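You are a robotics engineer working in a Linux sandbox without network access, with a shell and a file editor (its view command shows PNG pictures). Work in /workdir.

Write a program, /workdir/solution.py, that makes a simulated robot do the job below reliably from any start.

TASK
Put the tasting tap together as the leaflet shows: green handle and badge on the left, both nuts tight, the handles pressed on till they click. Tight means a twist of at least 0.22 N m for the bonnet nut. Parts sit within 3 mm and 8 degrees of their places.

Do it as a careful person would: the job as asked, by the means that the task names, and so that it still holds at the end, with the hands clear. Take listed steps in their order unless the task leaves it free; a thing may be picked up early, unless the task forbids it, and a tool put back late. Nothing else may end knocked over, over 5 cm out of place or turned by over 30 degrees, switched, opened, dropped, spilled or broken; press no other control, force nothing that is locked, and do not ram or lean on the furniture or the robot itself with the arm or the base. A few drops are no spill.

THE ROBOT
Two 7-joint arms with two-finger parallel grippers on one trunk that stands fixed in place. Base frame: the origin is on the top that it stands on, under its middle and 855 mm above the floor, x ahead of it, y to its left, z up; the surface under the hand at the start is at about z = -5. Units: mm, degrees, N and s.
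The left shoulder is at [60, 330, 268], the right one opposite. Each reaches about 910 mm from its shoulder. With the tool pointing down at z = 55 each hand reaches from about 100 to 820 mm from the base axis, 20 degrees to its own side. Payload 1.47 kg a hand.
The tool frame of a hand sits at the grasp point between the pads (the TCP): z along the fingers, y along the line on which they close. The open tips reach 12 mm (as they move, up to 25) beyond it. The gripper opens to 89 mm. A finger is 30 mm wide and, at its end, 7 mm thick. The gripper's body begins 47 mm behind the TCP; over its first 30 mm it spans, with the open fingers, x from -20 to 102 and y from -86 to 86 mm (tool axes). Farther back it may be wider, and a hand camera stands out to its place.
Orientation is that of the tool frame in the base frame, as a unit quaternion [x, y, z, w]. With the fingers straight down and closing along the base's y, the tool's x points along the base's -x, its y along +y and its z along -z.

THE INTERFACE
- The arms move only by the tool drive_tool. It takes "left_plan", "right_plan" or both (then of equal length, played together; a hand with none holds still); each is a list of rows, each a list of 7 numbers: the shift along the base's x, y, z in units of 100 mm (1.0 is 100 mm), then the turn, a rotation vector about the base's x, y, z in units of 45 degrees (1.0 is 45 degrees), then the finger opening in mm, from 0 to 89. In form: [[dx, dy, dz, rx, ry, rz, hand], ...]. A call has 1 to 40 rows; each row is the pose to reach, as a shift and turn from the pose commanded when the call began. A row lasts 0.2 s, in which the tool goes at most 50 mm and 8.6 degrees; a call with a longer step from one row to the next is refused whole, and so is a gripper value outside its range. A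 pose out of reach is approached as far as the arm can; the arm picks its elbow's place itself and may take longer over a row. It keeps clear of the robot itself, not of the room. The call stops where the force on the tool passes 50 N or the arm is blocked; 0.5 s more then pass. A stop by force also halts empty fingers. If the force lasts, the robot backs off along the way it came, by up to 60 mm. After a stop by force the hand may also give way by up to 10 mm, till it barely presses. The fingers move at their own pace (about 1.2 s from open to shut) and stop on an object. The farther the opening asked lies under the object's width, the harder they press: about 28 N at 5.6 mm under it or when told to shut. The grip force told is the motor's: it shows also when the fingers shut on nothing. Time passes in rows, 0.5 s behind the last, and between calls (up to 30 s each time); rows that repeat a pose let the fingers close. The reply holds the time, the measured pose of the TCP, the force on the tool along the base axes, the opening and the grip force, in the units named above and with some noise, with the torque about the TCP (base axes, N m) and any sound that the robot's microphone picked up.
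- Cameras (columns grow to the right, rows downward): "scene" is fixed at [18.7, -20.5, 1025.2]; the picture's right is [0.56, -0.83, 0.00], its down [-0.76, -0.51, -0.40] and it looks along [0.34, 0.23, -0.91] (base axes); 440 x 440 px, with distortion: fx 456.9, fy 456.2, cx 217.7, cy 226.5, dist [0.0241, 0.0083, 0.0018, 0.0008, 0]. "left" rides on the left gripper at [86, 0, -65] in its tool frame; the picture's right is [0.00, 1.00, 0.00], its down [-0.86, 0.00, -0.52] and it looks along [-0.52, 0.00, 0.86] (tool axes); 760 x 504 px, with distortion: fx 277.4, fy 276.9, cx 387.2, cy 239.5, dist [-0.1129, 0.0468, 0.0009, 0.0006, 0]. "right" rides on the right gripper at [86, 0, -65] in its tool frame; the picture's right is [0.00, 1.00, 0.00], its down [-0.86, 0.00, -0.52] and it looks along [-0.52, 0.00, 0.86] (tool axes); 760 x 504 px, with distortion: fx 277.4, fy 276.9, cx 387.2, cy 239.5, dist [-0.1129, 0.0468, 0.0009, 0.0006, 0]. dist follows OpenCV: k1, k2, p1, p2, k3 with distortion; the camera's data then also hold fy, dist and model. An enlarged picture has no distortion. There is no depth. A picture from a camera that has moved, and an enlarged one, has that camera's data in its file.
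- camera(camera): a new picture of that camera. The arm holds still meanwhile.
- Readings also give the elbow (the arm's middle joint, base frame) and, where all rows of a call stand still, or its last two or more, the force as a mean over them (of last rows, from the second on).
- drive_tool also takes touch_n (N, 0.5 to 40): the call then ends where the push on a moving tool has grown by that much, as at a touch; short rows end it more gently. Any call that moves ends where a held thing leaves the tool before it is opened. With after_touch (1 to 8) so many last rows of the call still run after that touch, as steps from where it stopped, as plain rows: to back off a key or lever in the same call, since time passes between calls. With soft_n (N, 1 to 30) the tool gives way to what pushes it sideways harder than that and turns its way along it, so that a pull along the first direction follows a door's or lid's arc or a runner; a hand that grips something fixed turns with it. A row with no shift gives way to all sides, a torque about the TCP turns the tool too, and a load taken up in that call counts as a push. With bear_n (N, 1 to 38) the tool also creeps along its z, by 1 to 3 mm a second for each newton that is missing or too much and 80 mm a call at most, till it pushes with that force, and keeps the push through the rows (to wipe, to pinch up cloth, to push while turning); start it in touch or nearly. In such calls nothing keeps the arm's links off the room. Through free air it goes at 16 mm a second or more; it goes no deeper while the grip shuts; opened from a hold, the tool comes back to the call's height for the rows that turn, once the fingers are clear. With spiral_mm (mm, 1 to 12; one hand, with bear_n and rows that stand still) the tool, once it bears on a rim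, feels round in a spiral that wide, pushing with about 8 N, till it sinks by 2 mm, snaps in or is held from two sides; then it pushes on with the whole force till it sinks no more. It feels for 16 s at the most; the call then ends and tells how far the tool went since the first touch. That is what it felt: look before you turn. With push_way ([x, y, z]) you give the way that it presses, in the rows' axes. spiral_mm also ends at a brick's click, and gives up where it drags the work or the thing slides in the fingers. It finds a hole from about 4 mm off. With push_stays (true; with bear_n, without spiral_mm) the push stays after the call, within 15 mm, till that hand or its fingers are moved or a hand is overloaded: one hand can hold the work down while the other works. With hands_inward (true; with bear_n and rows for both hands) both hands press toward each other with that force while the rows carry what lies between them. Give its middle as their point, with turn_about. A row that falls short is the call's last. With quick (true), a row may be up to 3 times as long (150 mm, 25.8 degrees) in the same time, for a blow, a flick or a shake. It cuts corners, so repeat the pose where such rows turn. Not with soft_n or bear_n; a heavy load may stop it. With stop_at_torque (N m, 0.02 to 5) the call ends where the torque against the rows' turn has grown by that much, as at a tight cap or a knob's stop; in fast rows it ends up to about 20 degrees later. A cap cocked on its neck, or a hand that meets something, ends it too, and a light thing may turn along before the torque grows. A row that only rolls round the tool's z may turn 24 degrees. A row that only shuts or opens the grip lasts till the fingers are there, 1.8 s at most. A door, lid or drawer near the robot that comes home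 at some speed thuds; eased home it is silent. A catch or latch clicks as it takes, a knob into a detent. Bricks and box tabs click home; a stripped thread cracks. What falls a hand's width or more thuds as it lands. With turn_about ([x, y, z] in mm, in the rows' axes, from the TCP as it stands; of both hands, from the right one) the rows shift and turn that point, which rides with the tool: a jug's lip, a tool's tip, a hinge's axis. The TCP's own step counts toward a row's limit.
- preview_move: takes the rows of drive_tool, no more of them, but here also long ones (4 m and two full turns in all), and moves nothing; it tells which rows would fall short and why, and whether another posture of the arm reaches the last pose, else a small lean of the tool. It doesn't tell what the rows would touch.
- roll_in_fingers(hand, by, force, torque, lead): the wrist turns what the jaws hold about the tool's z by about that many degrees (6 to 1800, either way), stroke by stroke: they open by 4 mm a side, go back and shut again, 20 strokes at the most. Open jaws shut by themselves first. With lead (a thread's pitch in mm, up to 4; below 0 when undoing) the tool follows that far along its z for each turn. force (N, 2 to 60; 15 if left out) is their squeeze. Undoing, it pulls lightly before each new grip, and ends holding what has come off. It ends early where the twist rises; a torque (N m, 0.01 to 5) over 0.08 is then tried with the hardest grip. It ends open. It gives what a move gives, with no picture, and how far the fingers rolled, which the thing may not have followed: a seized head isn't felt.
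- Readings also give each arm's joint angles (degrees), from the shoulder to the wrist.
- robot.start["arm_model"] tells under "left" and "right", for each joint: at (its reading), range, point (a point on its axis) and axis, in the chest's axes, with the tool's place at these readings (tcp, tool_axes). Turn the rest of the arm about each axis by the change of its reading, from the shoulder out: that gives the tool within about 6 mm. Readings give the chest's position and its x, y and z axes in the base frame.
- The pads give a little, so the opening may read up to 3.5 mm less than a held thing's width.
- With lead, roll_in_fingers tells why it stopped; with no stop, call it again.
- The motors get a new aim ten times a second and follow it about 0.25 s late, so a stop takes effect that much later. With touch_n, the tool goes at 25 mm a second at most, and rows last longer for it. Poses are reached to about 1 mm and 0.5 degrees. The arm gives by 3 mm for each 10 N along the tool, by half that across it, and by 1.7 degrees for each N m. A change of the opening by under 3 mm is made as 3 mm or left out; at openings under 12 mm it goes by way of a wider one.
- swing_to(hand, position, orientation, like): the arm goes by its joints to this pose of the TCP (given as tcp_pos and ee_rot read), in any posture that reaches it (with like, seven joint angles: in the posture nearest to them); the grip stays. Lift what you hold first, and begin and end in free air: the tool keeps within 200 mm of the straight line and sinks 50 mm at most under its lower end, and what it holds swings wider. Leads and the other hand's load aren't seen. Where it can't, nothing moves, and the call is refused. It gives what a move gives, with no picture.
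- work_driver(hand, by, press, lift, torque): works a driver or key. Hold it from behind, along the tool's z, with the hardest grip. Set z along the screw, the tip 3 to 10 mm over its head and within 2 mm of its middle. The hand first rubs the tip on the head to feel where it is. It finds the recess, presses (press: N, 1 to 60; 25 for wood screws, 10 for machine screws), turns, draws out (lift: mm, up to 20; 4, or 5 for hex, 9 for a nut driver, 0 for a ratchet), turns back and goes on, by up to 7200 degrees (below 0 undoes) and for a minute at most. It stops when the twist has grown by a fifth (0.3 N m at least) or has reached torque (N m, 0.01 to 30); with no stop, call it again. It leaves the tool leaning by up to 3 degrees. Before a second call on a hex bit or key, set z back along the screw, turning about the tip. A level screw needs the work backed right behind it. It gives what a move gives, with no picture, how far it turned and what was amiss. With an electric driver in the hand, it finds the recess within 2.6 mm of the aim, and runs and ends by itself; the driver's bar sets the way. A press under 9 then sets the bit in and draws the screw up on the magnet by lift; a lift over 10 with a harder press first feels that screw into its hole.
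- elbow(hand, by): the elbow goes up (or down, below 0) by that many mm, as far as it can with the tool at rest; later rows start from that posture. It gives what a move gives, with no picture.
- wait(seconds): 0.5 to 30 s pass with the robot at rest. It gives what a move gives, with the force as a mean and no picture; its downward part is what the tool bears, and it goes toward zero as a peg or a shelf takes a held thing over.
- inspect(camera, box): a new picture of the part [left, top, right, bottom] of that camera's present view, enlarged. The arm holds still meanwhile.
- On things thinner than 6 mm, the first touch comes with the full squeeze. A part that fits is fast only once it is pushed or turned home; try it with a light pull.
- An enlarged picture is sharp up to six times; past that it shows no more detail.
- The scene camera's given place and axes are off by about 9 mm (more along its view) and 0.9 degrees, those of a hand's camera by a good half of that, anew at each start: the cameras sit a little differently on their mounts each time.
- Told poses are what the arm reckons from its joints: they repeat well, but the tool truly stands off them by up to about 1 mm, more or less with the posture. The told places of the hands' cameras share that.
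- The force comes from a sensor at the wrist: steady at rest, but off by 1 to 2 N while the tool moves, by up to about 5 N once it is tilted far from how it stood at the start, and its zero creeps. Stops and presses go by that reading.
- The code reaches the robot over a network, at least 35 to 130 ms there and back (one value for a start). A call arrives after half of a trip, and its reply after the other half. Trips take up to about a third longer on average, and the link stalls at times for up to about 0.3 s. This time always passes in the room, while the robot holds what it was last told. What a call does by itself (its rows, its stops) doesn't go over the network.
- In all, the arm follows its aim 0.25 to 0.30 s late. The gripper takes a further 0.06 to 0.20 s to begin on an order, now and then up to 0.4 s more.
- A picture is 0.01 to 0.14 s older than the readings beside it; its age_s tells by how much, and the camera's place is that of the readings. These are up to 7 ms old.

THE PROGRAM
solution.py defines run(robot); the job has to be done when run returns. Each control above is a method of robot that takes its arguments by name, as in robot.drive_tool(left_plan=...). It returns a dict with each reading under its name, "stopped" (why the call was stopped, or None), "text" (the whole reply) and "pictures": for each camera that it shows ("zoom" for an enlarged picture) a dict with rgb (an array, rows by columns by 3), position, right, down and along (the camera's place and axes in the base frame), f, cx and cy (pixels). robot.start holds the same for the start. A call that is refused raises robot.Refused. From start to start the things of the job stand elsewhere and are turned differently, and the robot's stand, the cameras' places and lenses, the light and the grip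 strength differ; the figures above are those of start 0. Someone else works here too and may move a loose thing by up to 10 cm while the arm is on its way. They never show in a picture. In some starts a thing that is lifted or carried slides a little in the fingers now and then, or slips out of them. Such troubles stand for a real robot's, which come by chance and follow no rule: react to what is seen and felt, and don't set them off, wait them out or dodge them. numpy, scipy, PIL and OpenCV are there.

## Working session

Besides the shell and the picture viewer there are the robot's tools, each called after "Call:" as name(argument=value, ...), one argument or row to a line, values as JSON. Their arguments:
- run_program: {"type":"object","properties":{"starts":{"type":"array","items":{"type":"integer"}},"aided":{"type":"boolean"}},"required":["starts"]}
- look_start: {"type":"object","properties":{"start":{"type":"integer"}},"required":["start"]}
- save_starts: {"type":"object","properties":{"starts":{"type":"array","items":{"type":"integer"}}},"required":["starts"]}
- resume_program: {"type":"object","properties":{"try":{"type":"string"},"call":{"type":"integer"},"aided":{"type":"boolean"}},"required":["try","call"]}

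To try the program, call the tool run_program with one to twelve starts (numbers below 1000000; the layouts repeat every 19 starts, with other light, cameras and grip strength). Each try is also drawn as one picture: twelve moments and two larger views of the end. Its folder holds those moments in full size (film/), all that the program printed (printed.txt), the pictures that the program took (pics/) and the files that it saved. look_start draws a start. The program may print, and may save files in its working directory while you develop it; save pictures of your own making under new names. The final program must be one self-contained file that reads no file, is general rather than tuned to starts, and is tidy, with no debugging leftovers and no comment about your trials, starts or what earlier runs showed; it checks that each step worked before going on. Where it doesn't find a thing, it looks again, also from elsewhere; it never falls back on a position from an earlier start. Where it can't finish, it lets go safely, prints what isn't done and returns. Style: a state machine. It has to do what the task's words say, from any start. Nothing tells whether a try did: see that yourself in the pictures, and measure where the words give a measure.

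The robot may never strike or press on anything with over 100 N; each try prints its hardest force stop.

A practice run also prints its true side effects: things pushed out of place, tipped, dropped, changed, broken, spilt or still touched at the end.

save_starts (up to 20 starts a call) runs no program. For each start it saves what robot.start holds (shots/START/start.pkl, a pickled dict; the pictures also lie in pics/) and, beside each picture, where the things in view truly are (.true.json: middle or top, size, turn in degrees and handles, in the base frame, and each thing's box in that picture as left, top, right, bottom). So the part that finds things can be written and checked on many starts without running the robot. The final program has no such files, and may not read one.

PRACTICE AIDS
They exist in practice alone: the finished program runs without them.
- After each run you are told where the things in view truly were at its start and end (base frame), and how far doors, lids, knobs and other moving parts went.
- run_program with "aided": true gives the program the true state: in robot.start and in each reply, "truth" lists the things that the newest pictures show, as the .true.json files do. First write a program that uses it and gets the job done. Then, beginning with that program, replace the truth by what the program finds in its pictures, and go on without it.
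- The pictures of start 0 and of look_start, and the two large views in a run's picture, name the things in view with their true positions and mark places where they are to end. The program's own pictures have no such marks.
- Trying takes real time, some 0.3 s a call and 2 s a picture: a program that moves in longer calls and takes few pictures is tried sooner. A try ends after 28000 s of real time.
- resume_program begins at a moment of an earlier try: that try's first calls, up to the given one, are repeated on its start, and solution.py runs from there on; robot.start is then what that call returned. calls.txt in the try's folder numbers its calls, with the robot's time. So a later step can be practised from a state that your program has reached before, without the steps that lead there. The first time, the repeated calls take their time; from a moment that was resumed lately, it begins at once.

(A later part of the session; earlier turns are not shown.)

View /workdir/pics/m1.png

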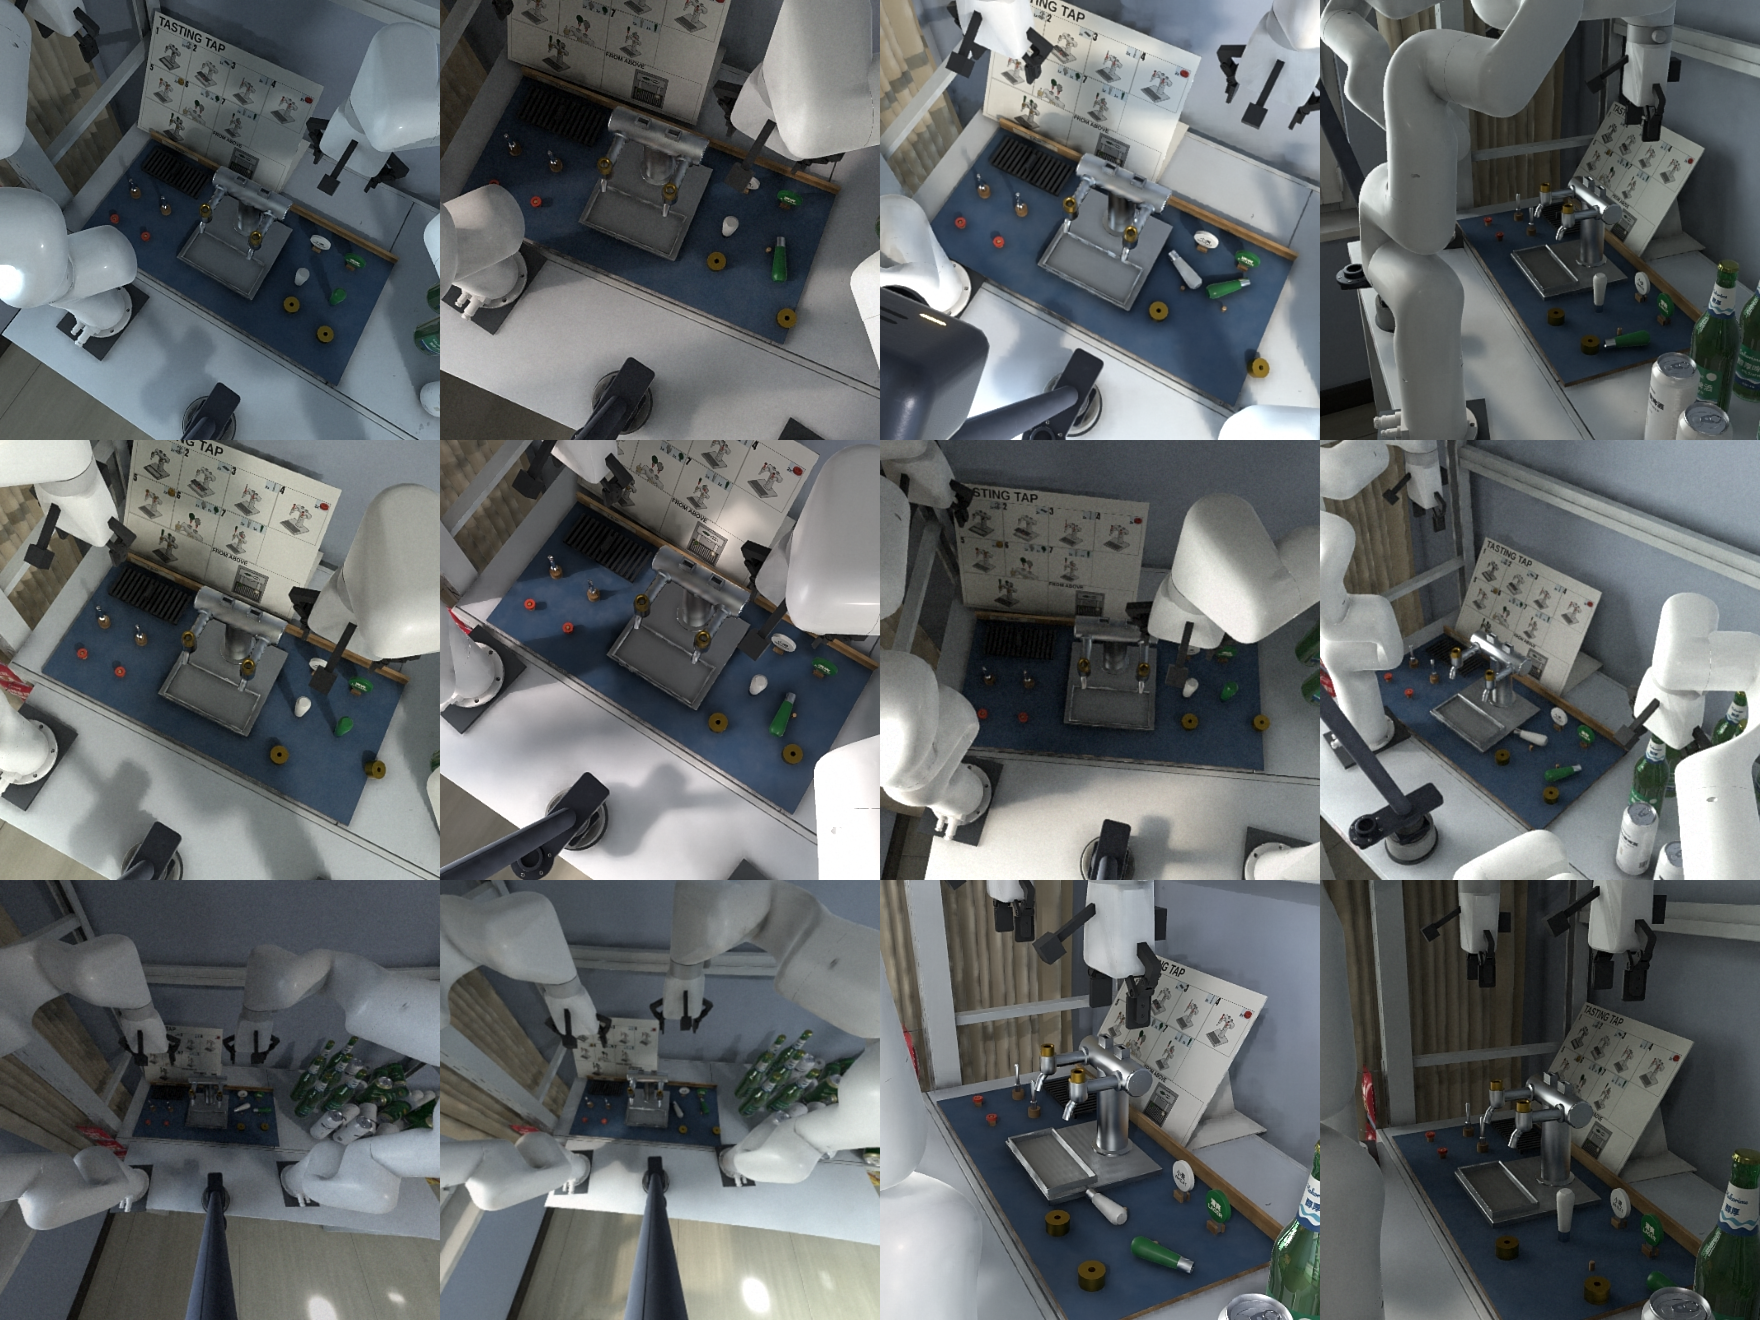

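```bash
cd /workdir; mkdir -p dev; cat > dev/base0.py <<'E'
import numpy as np, cv2, pickle
from scipy.spatial.transform import Rotation as Rot
from PIL import Image
DOWN=Rot.from_quat([0,1,0,0])
def rz(d): return Rot.from_euler('z',d,degrees=True)
def ry(d): return Rot.from_euler('y',d,degrees=True)
def rx(d): return Rot.from_euler('x',d,degrees=True)
class B:
    def __init__(s,robot):
        s.r=robot; s.last=robot.start
        s.p={h:np.array(s.last[h+'_tcp_pos'],float) for h in('left','right')}
        s.R={h:Rot.from_quat(s.last[h+'_ee_rot']) for h in('left','right')}
        s.w={h:min(89,s.last[h+'_width']) for h in('left','right')}
        s.n=0
    def move(s,h,p=None,R=None,w=None,step=40,hold=0,**k):
        p=s.p[h] if p is None else np.array(p,float); R=s.R[h] if R is None else R; w=s.w[h] if w is None else w
        d=p-s.p[h]; rv=np.degrees((R*s.R[h].inv()).as_rotvec())
        n=int(max(1,np.ceil(np.linalg.norm(d)/step),np.ceil(np.linalg.norm(rv)/8)))
        rows=[list(d*i/n/100)+list(rv*i/n/45)+[w] for i in range(1,n+1)]
        rows+=[rows[-1]]*hold
        o=s.r.drive_tool(**{h+'_plan':rows},**k); s.last=o
        s.w[h]=w
        if o['stopped'] or k:
            print('stop',o['stopped']); s.p[h]=np.array(o[h+'_tcp_pos']); s.R[h]=Rot.from_quat(o[h+'_ee_rot'])
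        else: s.p[h]=p; s.R[h]=R
        return o
    def save(s,name,pic):
        pickle.dump(pic,open(name+'.pkl','wb')); Image.fromarray(pic['rgb'][::-1,::-1]).save(name+'.png')
    def cam(s,h,name):
        o=s.r.camera(camera=h); s.save(name,o['pictures'][h]); return o
    def zoom(s,h,pic,P,half,name):
        u,v=proj(pic,P)
        o=s.r.inspect(camera=h,box=[int(u-half),int(v-half),int(u+half),int(v+half)]); s.save(name,o['pictures']['zoom']); return o
def proj(pic,P):
    d=np.array(P,float)-pic['position']; z=d@pic['along']; x=d@pic['right']/z; y=d@pic['down']/z
    k=pic.get('dist')
    if k is not None:
        r=x*x+y*y; g=1+k[0]*r+k[1]*r*r
        x,y=x*g+2*k[2]*x*y+k[3]*(r+2*x*x), y*g+k[2]*(r+2*y*y)+2*k[3]*x*y
    return pic['cx']+pic['f']*x, pic['cy']+pic.get('fy',pic['f'])*y
def look_pose(target,dist,yaw,pitch):
    # pitch: angle of the camera's axis below the horizontal
    R=rz(yaw)*ry(pitch-58.85)*DOWN
    al=R.apply([-0.5174,0,0.8557])
    return np.array(target)-al*dist-R.apply([86,0,-65]),R
E
cat dev/base0.py > solution.py; cat >> solution.py <<'E'
def run(robot):
    b=B(robot)
    print(robot.start.keys()); print(dir(robot))
    T=np.array([354,173,4.]); W=lambda *p:T+rz(4).apply(p)
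    p,R=look_pose(W(268,170,130),330,4,35)
    b.move('right',[400,-100,380])
    o=b.move('left',p,R); print(o['text'],o.keys(),o['pictures'].keys())
    o=b.cam('left','leaf'); print(o['text']); pic=o['pictures']['left']
    o=b.zoom('left',pic,W(268,170,130),200,'leafz'); print(o['text'],{k:(v if k!='rgb' else v.shape) for k,v in o['pictures']['zoom'].items()})
    i=0
    for v in (150,240,330):
        for u in (250,340,430,520):
            o=robot.inspect(camera='left',box=[u-65,v-65,u+65,v+65]); b.save(f'lz{i}',o['pictures']['zoom']); i+=1
    print({k:(v if k!='rgb' else v.shape) for k,v in o['pictures']['zoom'].items()})
E
```

```text
(no output)
```

Call:
run_program(
  starts=[0],
  aided=true,
)

```text
start 0: the program ran to its end; ended at 7 s after 16 calls; force stops 0; side effects: none; picture: runs/003_start0/film.png
truly, at the start (base frame, mm): drip grid middle [430.0, 403.0, 19.0], turned -86.0 degrees; tap lever middle [326.0, 452.0, 41.0], turned -86.0 degrees; seal ring middle [242.0, 446.0, 19.0], turned -86.0 degrees; tap badge middle [460.0, -76.0, 36.0], turned -86.0 degrees; tap lever middle [332.0, 362.0, 41.0], turned -86.0 degrees; seal ring middle [247.0, 356.0, 19.0], turned -86.0 degrees; tap badge middle [455.0, 9.0, 36.0], turned -86.0 degrees; bonnet nut middle [301.0, -11.0, 14.0], turned -118.0 degrees; tap handle middle [360.0, -82.0, 46.0], turned -86.0 degrees; bonnet nut middle [287.0, -103.0, 14.0], turned -176.0 degrees; tap handle middle [355.0, 2.0, 46.0], turned -86.0 degrees; tap tower middle [354.0, 173.0, 106.0], turned -86.0 degrees; crown cap middle [510.0, -281.0, 268.0], turned -48.0 degrees; right curtain middle [127.0, 763.0, 353.0], slid to 644.6 (shut 0.0, open 806.0); blue work board middle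 [349.0, 172.0, 12.0], turned -86.0 degrees; beer bottle middle [510.0, -281.0, 132.0], turned -48.0 degrees
truly, at the end (base frame, mm): drip grid middle [430.0, 403.0, 19.0], turned -86.0 degrees; tap lever middle [326.0, 452.0, 41.0], turned -86.0 degrees; seal ring middle [242.0, 446.0, 19.0], turned -86.0 degrees; tap badge middle [460.0, -76.0, 36.0], turned -86.0 degrees; tap lever middle [332.0, 362.0, 41.0], turned -86.0 degrees; seal ring middle [247.0, 356.0, 19.0], turned -86.0 degrees; tap badge middle [455.0, 9.0, 36.0], turned -86.0 degrees; bonnet nut middle [301.0, -11.0, 14.0], turned -118.0 degrees; tap handle middle [360.0, -82.0, 46.0], turned -86.0 degrees; bonnet nut middle [287.0, -103.0, 14.0], turned -176.0 degrees; tap handle middle [355.0, 2.0, 46.0], turned -86.0 degrees; crown cap middle [412.0, -295.0, 268.0], turned -72.0 degrees; crown cap middle [510.0, -281.0, 268.0], turned -48.0 degrees; tap leaflet middle [597.0, 374.0, 127.0], turned -86.0 degrees; tap tower middle [354.0, 173.0, 106.0], turned -86.0 degrees; beer bottle middle [413.0, -295.0, 132.0], turned -72.0 degrees
truly, parts that move: right curtain slides from 0 (shut) to 806 (open) mm: 644.6 at the start, 644.6 to 644.6 on the way, 644.6 at the end
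orce', 'left_joint angles', 'left_elbow', 'right_tcp_pos', 'right_ee_rot', 'right_ft_force', 'right_ft_torque', 'right_width', 'right_gripper_force', 'right_joint angles', 'right_elbow', 'chest position', 'chest axes', 'truth', 'pictures', 'arm_model'])
['Refused', '__class__', '__copy__', '__deepcopy__', '__delattr__', '__dict__', '__dir__', '__doc__', '__eq__', '__firstlineno__', '__format__', '__ge__', '__getattr__', '__getattribute__', '__getstate__', '__gt__', '__hash__', '__init__', '__init_subclass__', '__le__', '__lt__', '__module__', '__ne__', '__new__', '__reduce__', '__reduce_ex__', '__repr__', '__setattr__', '__sizeof__', '__static_attributes__', '__str__', '__subclasshook__', '__weakref__', '_answer', '_n', 'start']
time_s: 3.4
left_tcp_pos: [444.5, 349.4, 298.4]
left_ee_rot: [-0.033, 0.978, 0.008, 0.206]
left_ft_force: [-0.2, -0.3, -0.1]
left_ft_torque: [0.04, -0.03, 0.02]
left_width: 88.9
left_gripper_force: 0.1
left_joint angles: [-39.5, -42.9, 30.1, 144.6, 29.7, 52.7, 157.8]
left_elbow: [-52.1, 204.0, 513.9]
right_tcp_pos: [399.8, -100.0, 379.9]
right_ee_rot: [0.001, 1.0, 0.001, 0.0]
right_ft_force: [0.0, 0.0, 0.2]
right_ft_torque: [0.0, 0.01, 0.0]
right_width: 88.9
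right_gripper_force: 0.1
right_joint angles: [30.1, -12.4, 3.4, 105.1, 0.8, 87.3, -146.6]
right_elbow: [47.9, -333.0, 565.0]
left joints allow a turn about the tool's z of: [360.0, -40.0]
chest position: [0.1, -0.1, 267.9]
chest axes: [[1.0, 0.0, 0.0], [0.0, 1.0, 0.0], [0.0, 0.0, 1.0]] dict_keys(['stopped', 'text', 'time_s', 'left_tcp_pos', 'left_ee_rot', 'left_ft_force', 'left_ft_torque', 'left_width', 'left_gripper_force', 'left_joint angles', 'left_elbow', 'right_tcp_pos', 'right_ee_rot', 'right_ft_force', 'right_ft_torque', 'right_width', 'right_gripper_force', 'right_joint angles', 'right_elbow', "left joints allow a turn about the tool's z of", 'chest position', 'chest axes', 'truth', 'pictures']) dict_keys([])
taken
1.17 times; it has an f, cx and cy of its own {'position': array([339.7, 342.8, 322.8]), 'right': array([-6.630e-02,  9.978e-01, -4.000e-04]), 'down': array([0.5724, 0.0383, 0.8191]), 'along': array([ 0.8173,  0.054 , -0.5736]), 'f': 325.2, 'cx': 380.7, 'cy': 252.3, 'age_s': 0.121, 'rgb': (505, 760, 3)}
{'position': array([339.7, 343. , 322.9]), 'right': array([-6.610e-02,  9.978e-01, -7.000e-04]), 'down': array([0.5725, 0.0384, 0.8191]), 'along': array([ 0.8173,  0.0537, -0.5737]), 'f': 997.7, 'cx': -122.2, 'cy': -92.5, 'age_s': 0.121, 'rgb': (505, 760, 3)}
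```

```bash
cd /workdir; ls runs/003_start0 runs/003_start0/*/; cat runs/003_start0/calls.txt
```

```text
runs/003_start0:
calls.txt
film
film.png
leaf.pkl
leaf.png
leafz.pkl
leafz.png
lz0.pkl
lz0.png
lz1.pkl
lz1.png
lz10.pkl
lz10.png
lz11.pkl
lz11.png
lz2.pkl
lz2.png
lz3.pkl
lz3.png
lz4.pkl
lz4.png
lz5.pkl
lz5.png
lz6.pkl
lz6.png
lz7.pkl
lz7.png
lz8.pkl
lz8.png
lz9.pkl
lz9.png
pics
printed.txt
solution.py

runs/003_start0/film/:
00_0s.png
01_0s.png
02_0s.png
03_5s.png
04_5s.png
05_5s.png
06_5s.png
07_5s.png
08_5s.png
09_7s.png
10_7s.png
11_7s.png

runs/003_start0/pics/:
000_left.json
000_left.png
000_right.json
000_right.png
000_scene.json
000_scene.png
003_left.json
003_left.png
004_zoom.json
004_zoom.png
005_zoom.json
005_zoom.png
006_zoom.json
006_zoom.png
007_zoom.json
007_zoom.png
008_zoom.json
008_zoom.png
009_zoom.json
009_zoom.png
010_zoom.json
010_zoom.png
012_zoom.json
012_zoom.png
013_zoom.json
013_zoom.png
014_zoom.json
014_zoom.png
015_zoom.json
015_zoom.png
016_zoom.json
016_zoom.png
017_zoom.json
017_zoom.png
1 1.6 s drive_tool
2 3.4 s drive_tool
3 3.4 s camera
4 3.7 s inspect
5 3.9 s inspect
6 4.2 s inspect
7 4.5 s inspect
8 4.7 s inspect
9 5.0 s inspect
10 5.2 s inspect
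11 5.5 s inspect
12 5.8 s inspect
13 6.0 s inspect
14 6.4 s inspect
15 6.6 s inspect
16 6.9 s inspect
```

View /workdir/runs/003_start0/leaf.png

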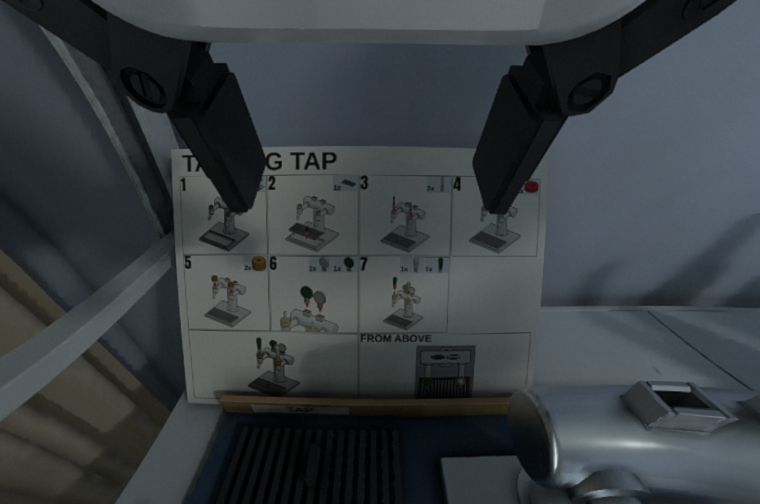

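```bash
cd /workdir; cat > mont.py <<'E'
import sys
from PIL import Image
import numpy as np
def mont(out,files,cols=2,scale=1.0,gain=True):
    ims=[]
    for f in files:
        im=Image.open(f).convert('RGB') if isinstance(f,str) else Image.fromarray(f)
        a=np.asarray(im).astype(float)
        if gain:
            a=np.clip(a/max(np.percentile(a,99.5),1),0,1)**0.8*255
        im=Image.fromarray(a.astype(np.uint8))
        if scale!=1: im=im.resize((int(im.width*scale),int(im.height*scale)),Image.LANCZOS)
        ims.append(im)
    w=max(i.width for i in ims);h=max(i.height for i in ims)
    W=Image.new('RGB',(w*cols,h*((len(ims)+cols-1)//cols)))
    for i,im in enumerate(ims): W.paste(im,(i%cols*w,i//cols*h))
    W.save(out)
if __name__=='__main__':
    mont(sys.argv[1],sys.argv[4:],int(sys.argv[2]),float(sys.argv[3]))
E
cd runs/003_start0; python3 ../../mont.py ../../pics/m2.png 2 1 lz11.png lz9.png lz7.png lz5.png lz2.png lz1.png
```

```text
(no output)
```

View /workdir/pics/m2.png

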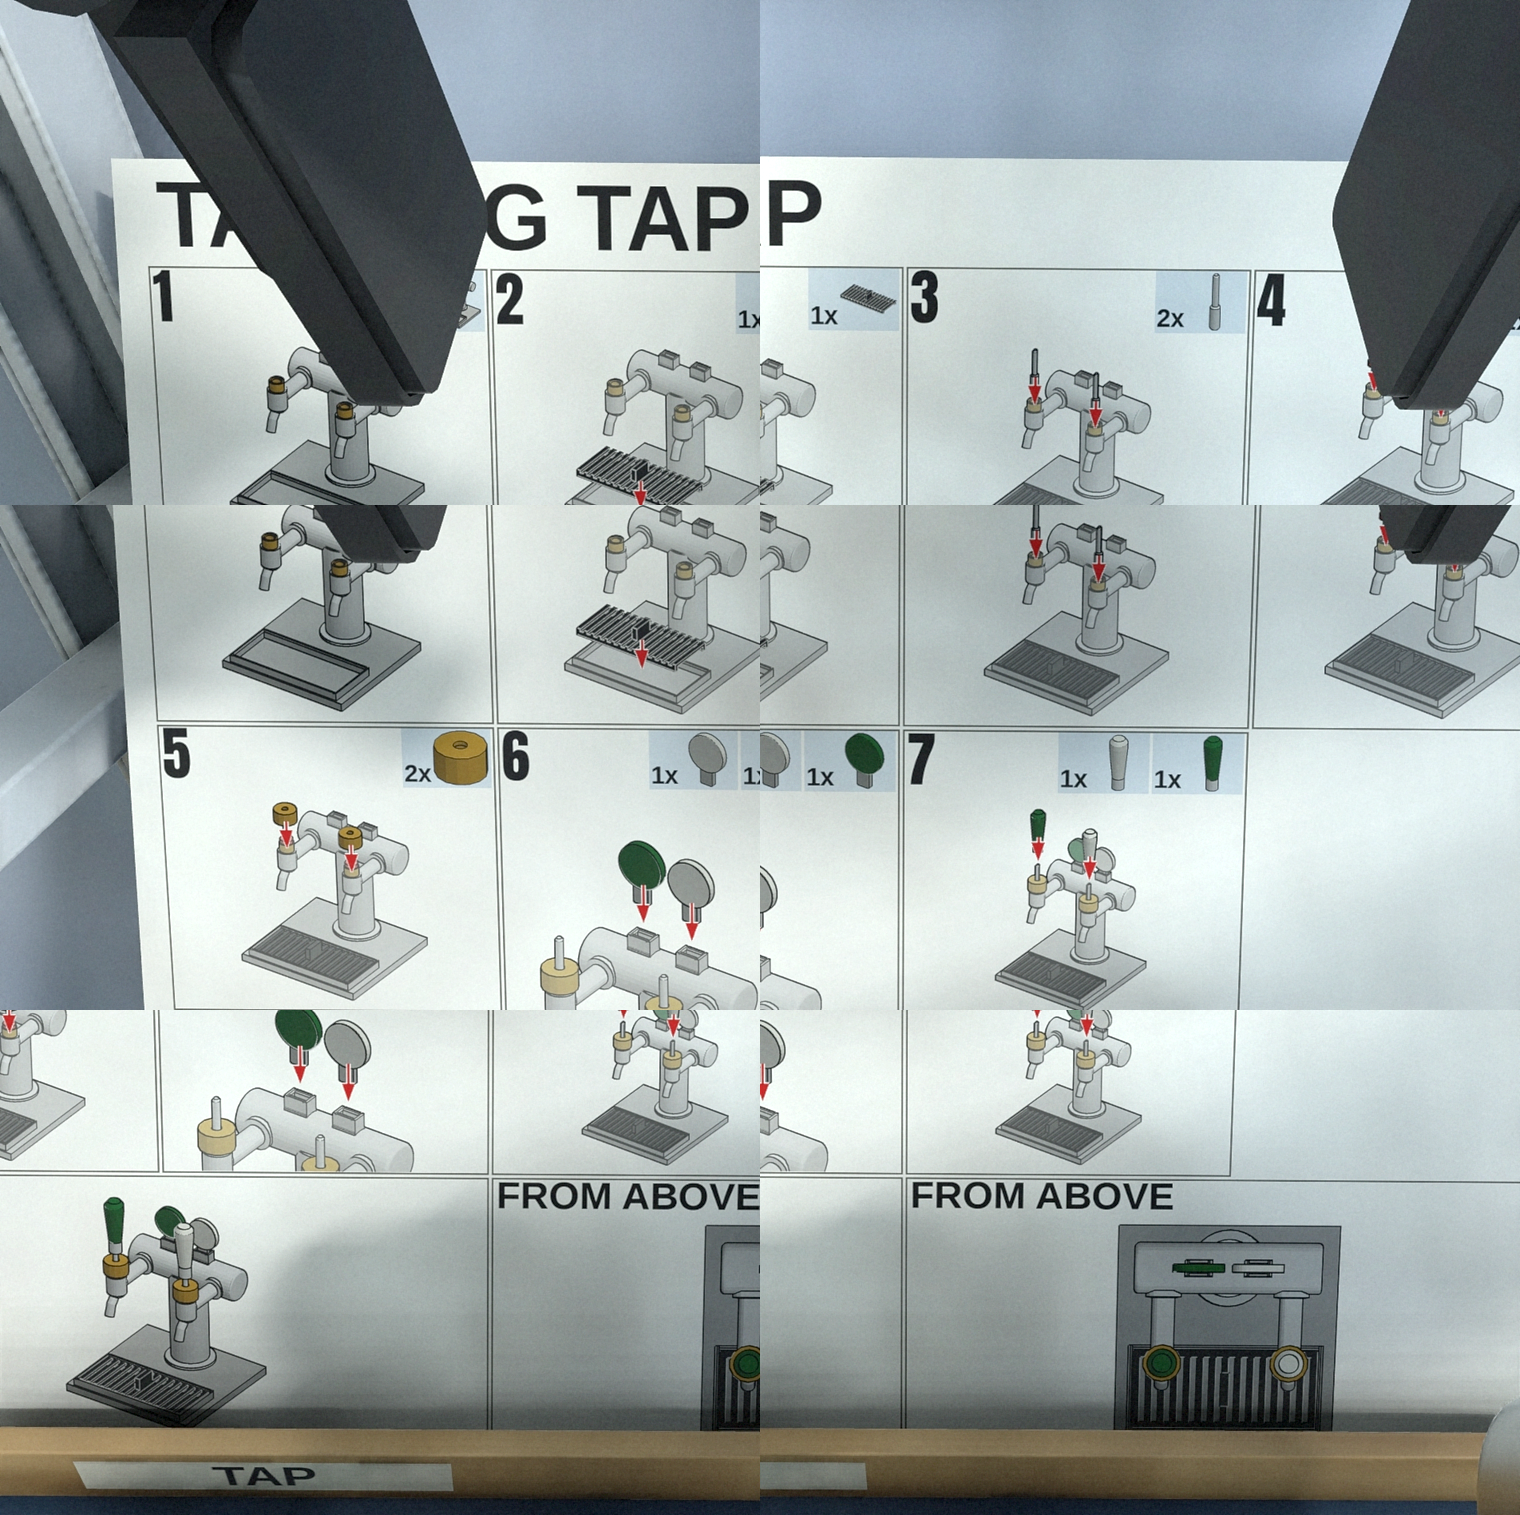

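View /workdir/runs/003_start0/film.png

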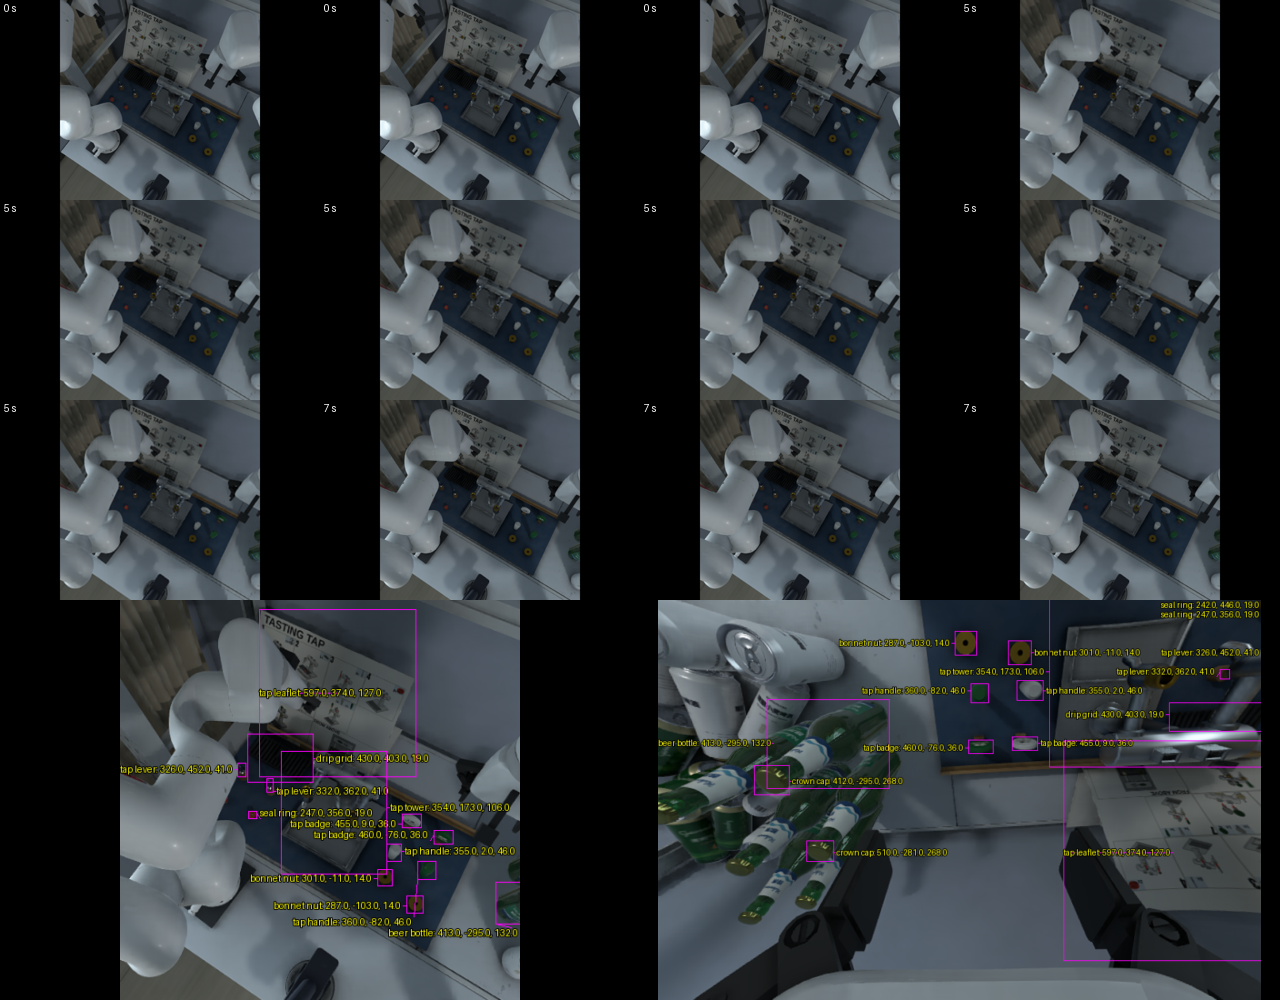

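```bash
cd /workdir; cat dev/base0.py > solution.py; cat >> solution.py <<'E'
def run(robot):
    b=B(robot)
    T=np.array([354,173,4.]); W=lambda *p:T+rz(4).apply(p)
    b.move('right',[400,-100,380])
    def view(h,name,tg,dist,yaw,pitch,zs):
        p,R=look_pose(W(*tg),dist,4+yaw,pitch)
        o=b.move(h,p,R,hold=1)
        o=b.cam(h,name); pic=o['pictures'][h]
        for n,P,half in zs: b.zoom(h,pic,W(*P),half,name+'_'+n)
        return o
    o=view('left','a',(20,235,40),260,0,60,[('lever',(-10,190,38),50),('ring',(-95,190,15),30),('grid',(90,225,10),70)])
    print(o['truth'])
    view('left','b',(0,235,40),220,0,90,[('lever',(-10,190,38),50),('ring',(-95,190,15),30),('grid',(90,225,10),80)])
    b.move('left',W(0,235,330))
    view('left','c',(0,0,150),280,0,90,[('tapL',(-40,55,170),45),('slots',(55,0,200),80),('tray',(-45,0,20),80)])
    view('left','d',(0,0,170),250,0,55,[('tapL',(-40,55,170),45),('slots',(55,0,200),50),('tray',(-45,0,20),80)])
    b.move('left',W(0,300,330),DOWN)
    view('right','e',(20,-215,40),270,0,60,[('handle',(-10,-170,42),55),('nut',(-66,-180,10),35),('badge',(90,-212,30),55)])
    view('right','f',(0,-215,40),240,0,90,[('handle',(-10,-170,42),55),('nut',(-66,-180,10),35),('badge',(90,-212,30),65)])
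E
```

```text
(no output)
```

Call:
run_program(
  starts=[0],
  aided=true,
)

```text
start 0: the program ran to its end; ended at 25 s after 33 calls; force stops 0; side effects: none; picture: runs/004_start0/film.png
truly, at the start (base frame, mm): drip grid middle [430.0, 403.0, 19.0], turned -86.0 degrees; tap lever middle [326.0, 452.0, 41.0], turned -86.0 degrees; seal ring middle [242.0, 446.0, 19.0], turned -86.0 degrees; tap badge middle [460.0, -76.0, 36.0], turned -86.0 degrees; tap lever middle [332.0, 362.0, 41.0], turned -86.0 degrees; seal ring middle [247.0, 356.0, 19.0], turned -86.0 degrees; tap badge middle [455.0, 9.0, 36.0], turned -86.0 degrees; bonnet nut middle [301.0, -11.0, 14.0], turned -118.0 degrees; tap handle middle [360.0, -82.0, 46.0], turned -86.0 degrees; bonnet nut middle [287.0, -103.0, 14.0], turned -176.0 degrees; tap handle middle [355.0, 2.0, 46.0], turned -86.0 degrees; tap tower middle [354.0, 173.0, 106.0], turned -86.0 degrees; crown cap middle [510.0, -281.0, 268.0], turned -48.0 degrees; right curtain middle [127.0, 763.0, 353.0], slid to 644.6 (shut 0.0, open 806.0); blue work board middle [349.0, 172.0, 12.0], turned -86.0 degrees; beer bottle middle [510.0, -281.0, 132.0], turned -48.0 degrees
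truly, at the end (base frame, mm): drip grid middle [430.0, 403.0, 19.0], turned -86.0 degrees; tap lever middle [326.0, 452.0, 41.0], turned -86.0 degrees; seal ring middle [242.0, 446.0, 19.0], turned -86.0 degrees; tap badge middle [460.0, -76.0, 36.0], turned -86.0 degrees; tap lever middle [332.0, 362.0, 41.0], turned -86.0 degrees; seal ring middle [247.0, 356.0, 19.0], turned -86.0 degrees; tap badge middle [455.0, 9.0, 36.0], turned -86.0 degrees; bonnet nut middle [301.0, -11.0, 14.0], turned -118.0 degrees; tap handle middle [360.0, -82.0, 46.0], turned -86.0 degrees; bonnet nut middle [287.0, -103.0, 14.0], turned -176.0 degrees; tap handle middle [355.0, 2.0, 46.0], turned -86.0 degrees; tap tower middle [354.0, 173.0, 106.0], turned -86.0 degrees; beer bottle middle [413.0, -295.0, 132.0], turned -72.0 degrees; crown cap middle [510.0, -281.0, 268.0], turned -48.0 degrees; beer bottle middle [510.0, -281.0, 132.0], turned -48.0 degrees; blue work board middle [349.0, 172.0, 12.0], turned -86.0 degrees
truly, parts that move: right curtain slides from 0 (shut) to 806 (open) mm: 644.6 at the start, 644.6 to 644.6 on the way, 644.6 at the end
[{'name': 'drip grid', 'centre': [430.0, 403.0, 19.0], 'size': [168.0, 74.0, 30.0], 'yaw': -86.0, 'tilt': 0, 'foot_top_z': [4.0, 34.0]}, {'name': 'tap lever', 'centre': [326.0, 452.0, 41.0], 'size': [13.0, 13.0, 75.0], 'yaw': -86.0, 'tilt': 0, 'foot_top_z': [4.0, 79.0]}, {'name': 'seal ring', 'centre': [242.0, 446.0, 19.0], 'size': [20.0, 19.0, 6.0], 'yaw': -86.0, 'tilt': 0, 'foot_top_z': [16.0, 22.0]}, {'name': 'tap badge', 'centre': [460.0, -76.0, 36.0], 'size': [47.0, 8.0, 64.0], 'yaw': -86.0, 'tilt': 0, 'foot_top_z': [4.0, 68.0]}, {'name': 'tap lever', 'centre': [332.0, 362.0, 41.0], 'size': [13.0, 13.0, 75.0], 'yaw':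 -86.0, 'tilt': 0, 'foot_top_z': [4.0, 79.0]}, {'name': 'seal ring', 'centre': [247.0, 356.0, 19.0], 'size': [20.0, 19.0, 6.0], 'yaw': -86.0, 'tilt': 0, 'foot_top_z': [16.0, 22.0]}, {'name': 'tap badge', 'centre': [455.0, 9.0, 36.0], 'size': [47.0, 8.0, 64.0], 'yaw': -86.0, 'tilt': 0, 'foot_top_z': [4.0, 68.0]}, {'name': 'bonnet nut', 'centre': [301.0, -11.0, 14.0], 'size': [35.0, 34.0, 20.0], 'yaw': -118.0, 'tilt': 0, 'foot_top_z': [4.0, 24.0]}, {'name': 'tap handle', 'centre': [360.0, -82.0, 46.0], 'size': [27.0, 27.0, 84.0], 'yaw': -86.0, 'tilt': 0, 'foot_top_z': [4.0, 88.0]}, {'name': 'bonnet nut', 'centre': [287.0, -103.0, 14.0], 'size': [35.0, 34.0, 20.0], 'yaw': -176.0, 'tilt': 0, 'foot_top_z': [4.0, 24.0]}, {'name': 'tap handle', 'centre': [355.0, 2.0, 46.0], 'size': [27.0, 27.0, 84.0], 'yaw': -86.0, 'tilt': 0, 'foot_top_z': [4.0, 88.0]}, {'name': 'crown cap', 'centre': [510.0, -281.0, 268.0], 'size': [31.0, 29.0, 6.0], 'yaw': -48.0, 'tilt': 0, 'foot_top_z': [265.0, 271.0]}, {'name': 'tap tower', 'centre': [354.0, 173.0, 106.0], 'size': [200.0, 200.0, 204.0], 'yaw': -86.0, 'tilt': 0, 'foot_top_z': [4.0, 208.0]}, {'name': 'tap leaflet', 'centre': [597.0, 374.0, 127.0], 'size': [420.0, 193.0, 265.0], 'yaw': -86.0, 'tilt': 0, 'foot_top_z': [-5.0, 260.0]}, {'name': 'blue work board', 'centre': [349.0, 172.0, 12.0], 'size': [680.0, 320.0, 35.0], 'yaw': -86.0, 'tilt': 0, 'foot_top_z': [-5.0, 30.0]}, {'name': 'bean packet', 'centre': [141.0, 630.0, 55.0], 'size': [100.0, 29.0, 135.0], 'yaw': -86.0, 'tilt': 0, 'foot_top_z': [-13.0, 122.0]}]
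```

```bash
cd /workdir/runs/004_start0; python3 ../../mont.py ../../pics/m3.png 3 0.8 a.png a_lever.png a_ring.png a_grid.png b.png b_ring.png c.png c_tapL.png c_slots.png d.png d_tapL.png d_tray.png;  python3 ../../mont.py ../../pics/m4.png 3 0.8 e.png e_handle.png e_nut.png e_badge.png f.png f_nut.png
```

```text
(no output)
```

View /workdir/pics/m3.png

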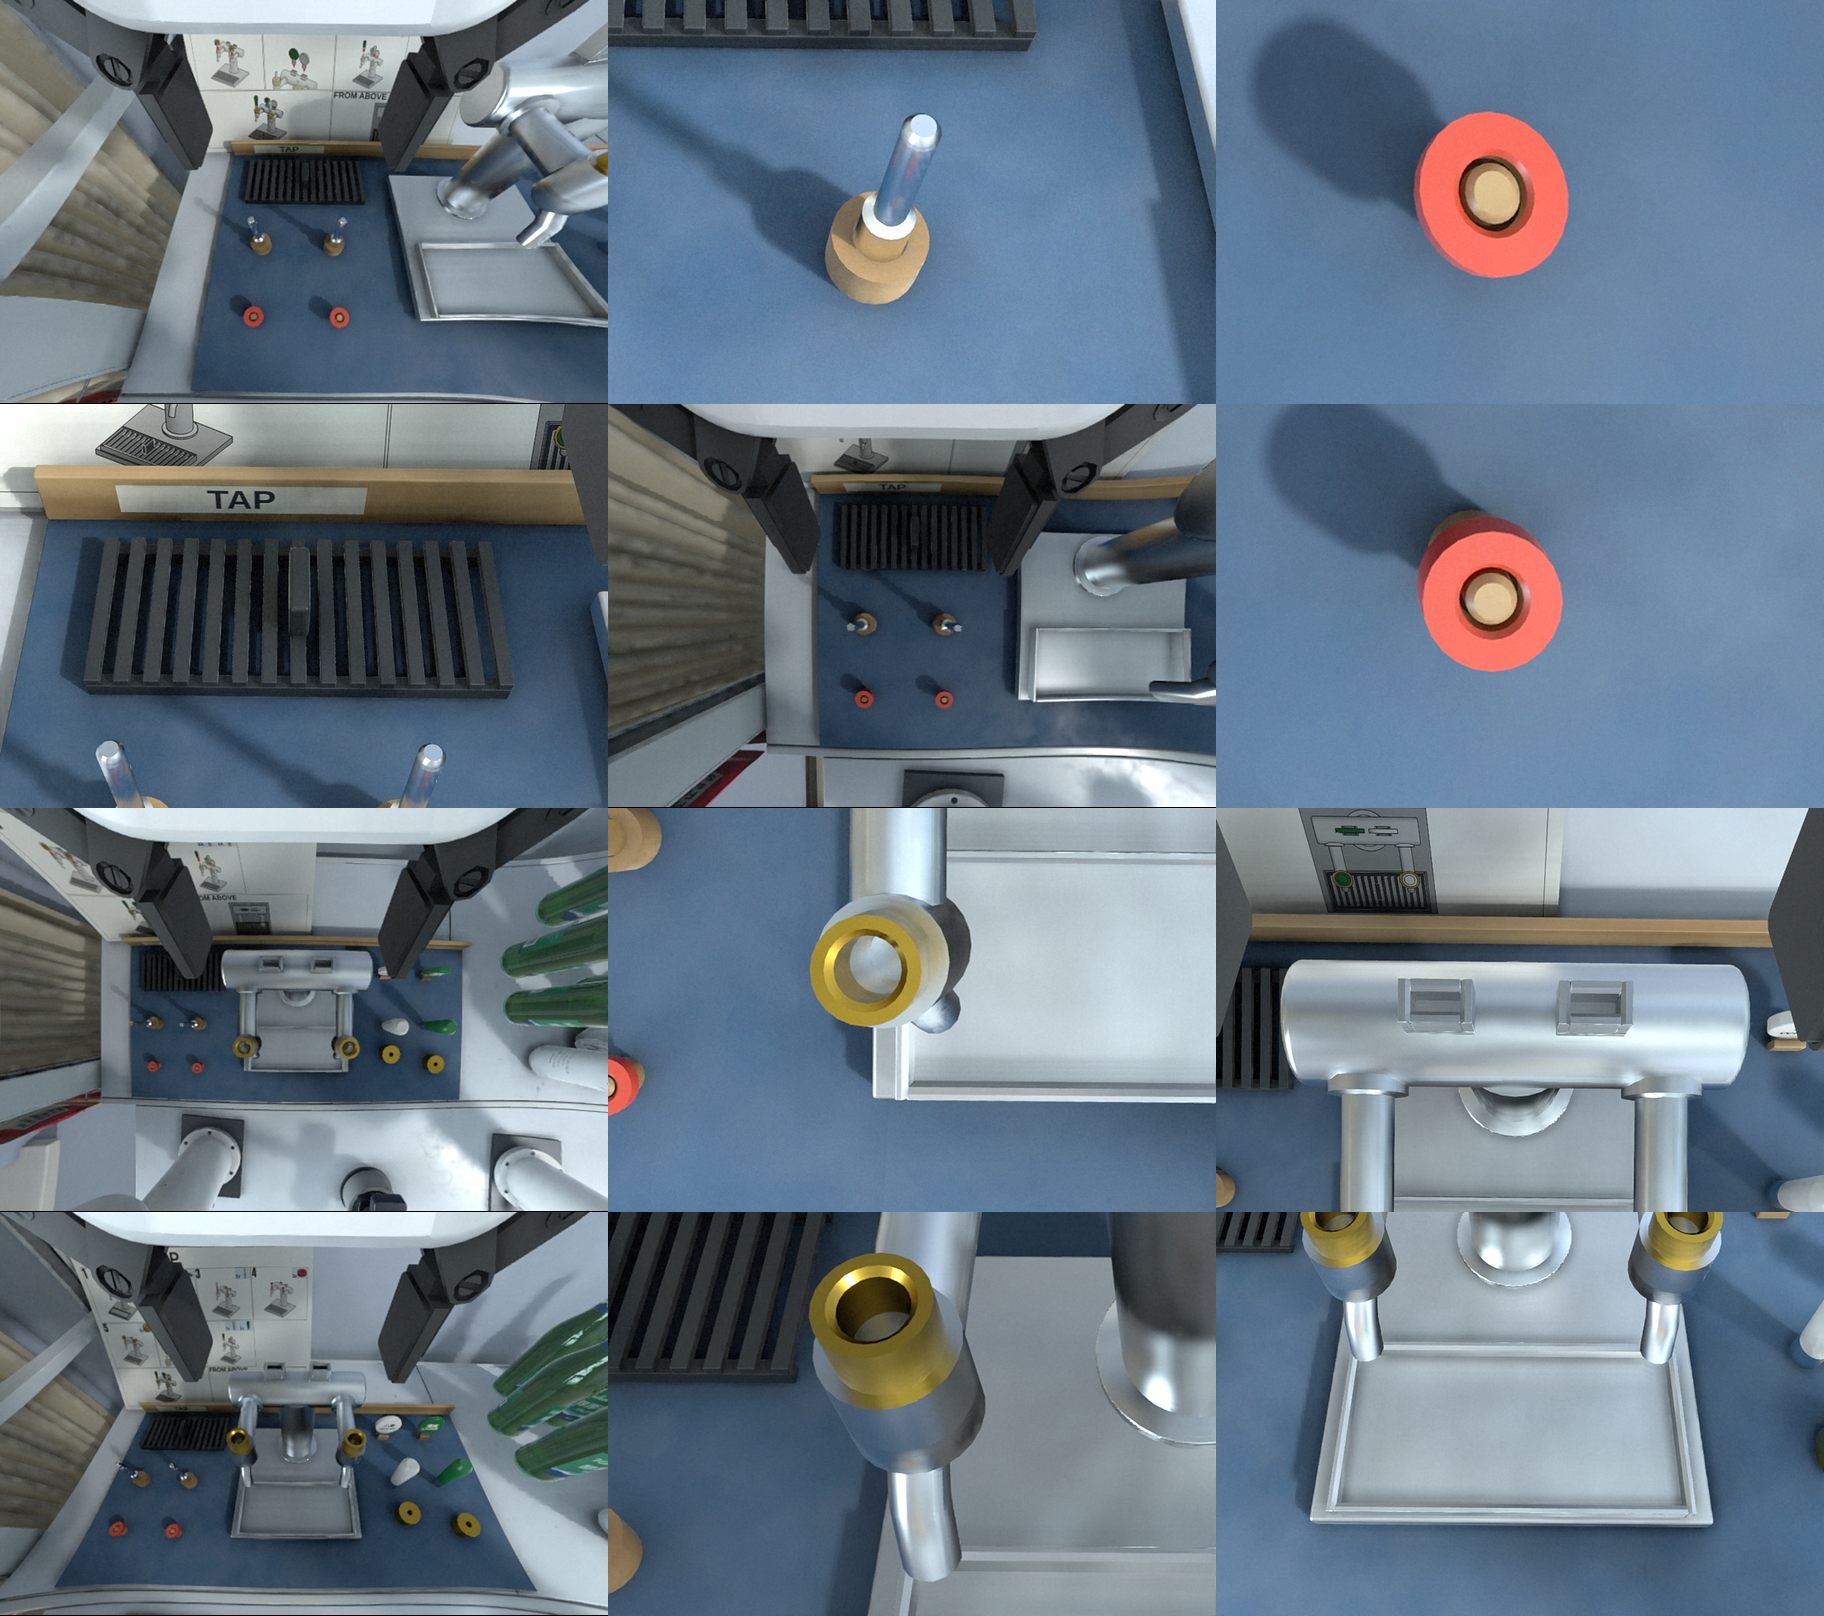

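View /workdir/pics/m4.png

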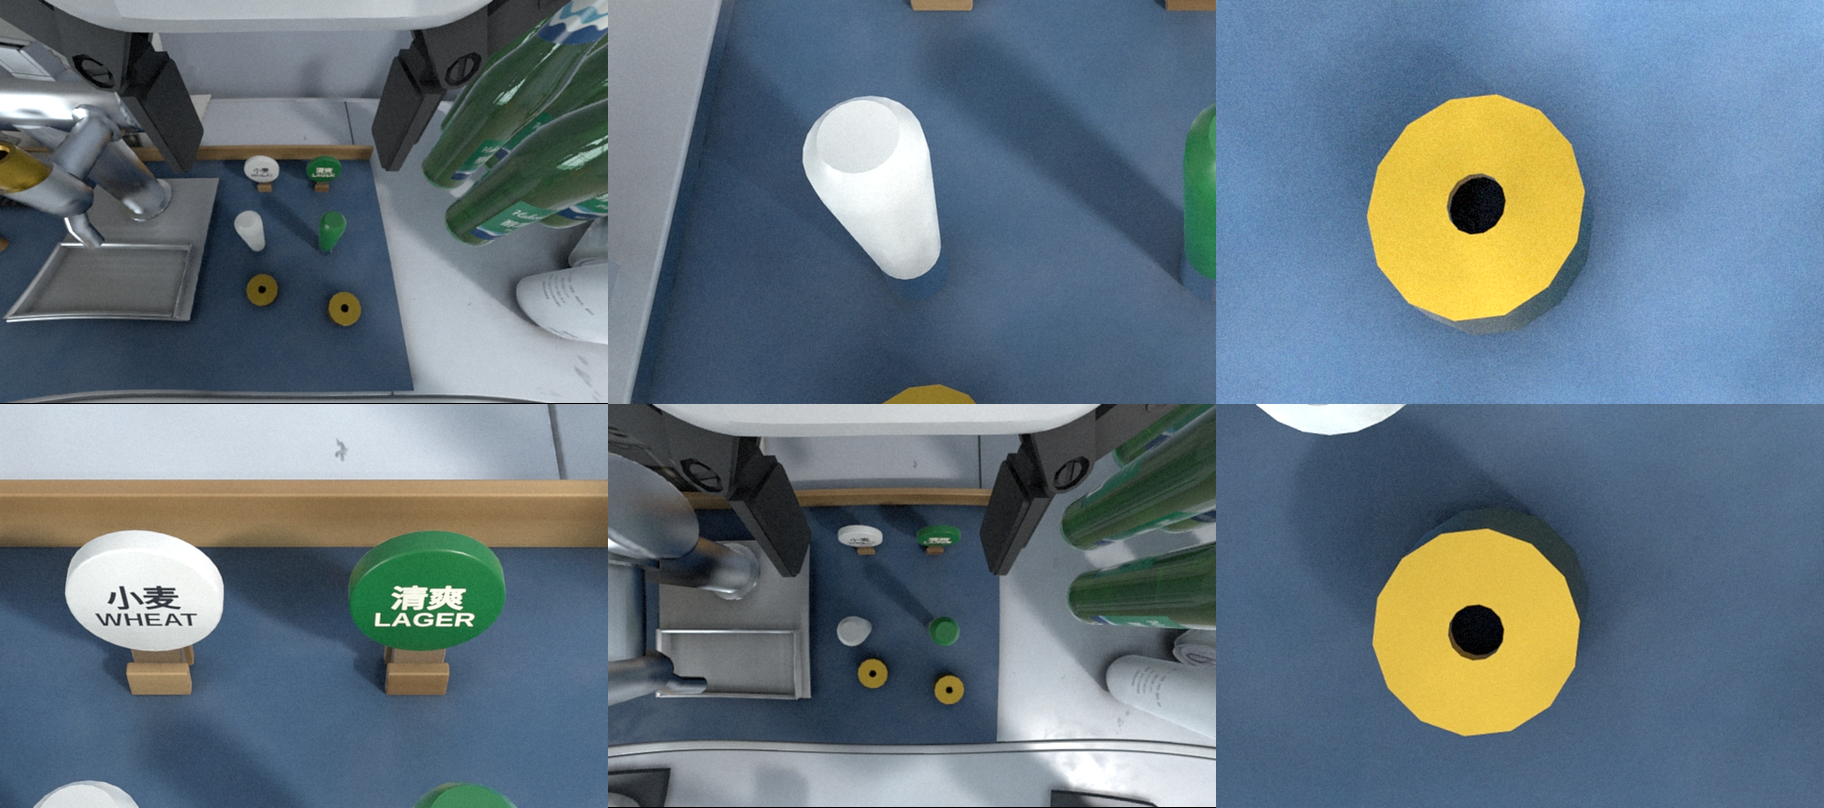

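```bash
cd /workdir; cat dev/base0.py > solution.py; cat >> solution.py <<'E'
def run(robot):
    b=B(robot)
    T=np.array([354,173,4.]); W=lambda *p:T+rz(4).apply(p)
    b.move('right',[350,-150,380])
    def view(h,name,tg,dist,yaw,pitch,zs,roll=0):
        p,R=look_pose(W(*tg),dist,4+yaw,pitch)
        o=b.move(h,p,R,hold=2); print(name,o[h+'_joint angles'],o.get(h+" joints allow a turn about the tool's z of"),np.round(o[h+'_tcp_pos']-p,1))
        o=b.cam(h,name); pic=o['pictures'][h]
        for n,P,half in zs: b.zoom(h,pic,W(*P),half,name+'_'+n)
        return o
    rings=[('r0',(-95,190,15),42),('r1',(-95,280,15),42)]
    for i,(d,yaw,pitch) in enumerate([(230,0,90),(230,45,70),(230,90,60),(230,135,80),(250,180,60),(200,180,90),(260,225,70)]):
        o=view('left',f'k{i}',(-95,235,15),d,yaw,pitch,rings)
    print(o.keys())
    b.move('left',W(0,235,330))
    taps=[('t0',(-50,57,170),42),('t1',(-50,-57,170),42),('s',(50,0,200),60)]
    for i,(d,yaw,pitch) in enumerate([(220,180,80),(220,135,65),(220,90,90),(220,45,70),(220,-0,60)]):
        view('left',f'm{i}',(-20,0,170),d,yaw,pitch,taps)
    print(robot.preview_move(left_plan=[[0,0,0,0,0,-2,89]]))
E
```

```text
(no output)
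```

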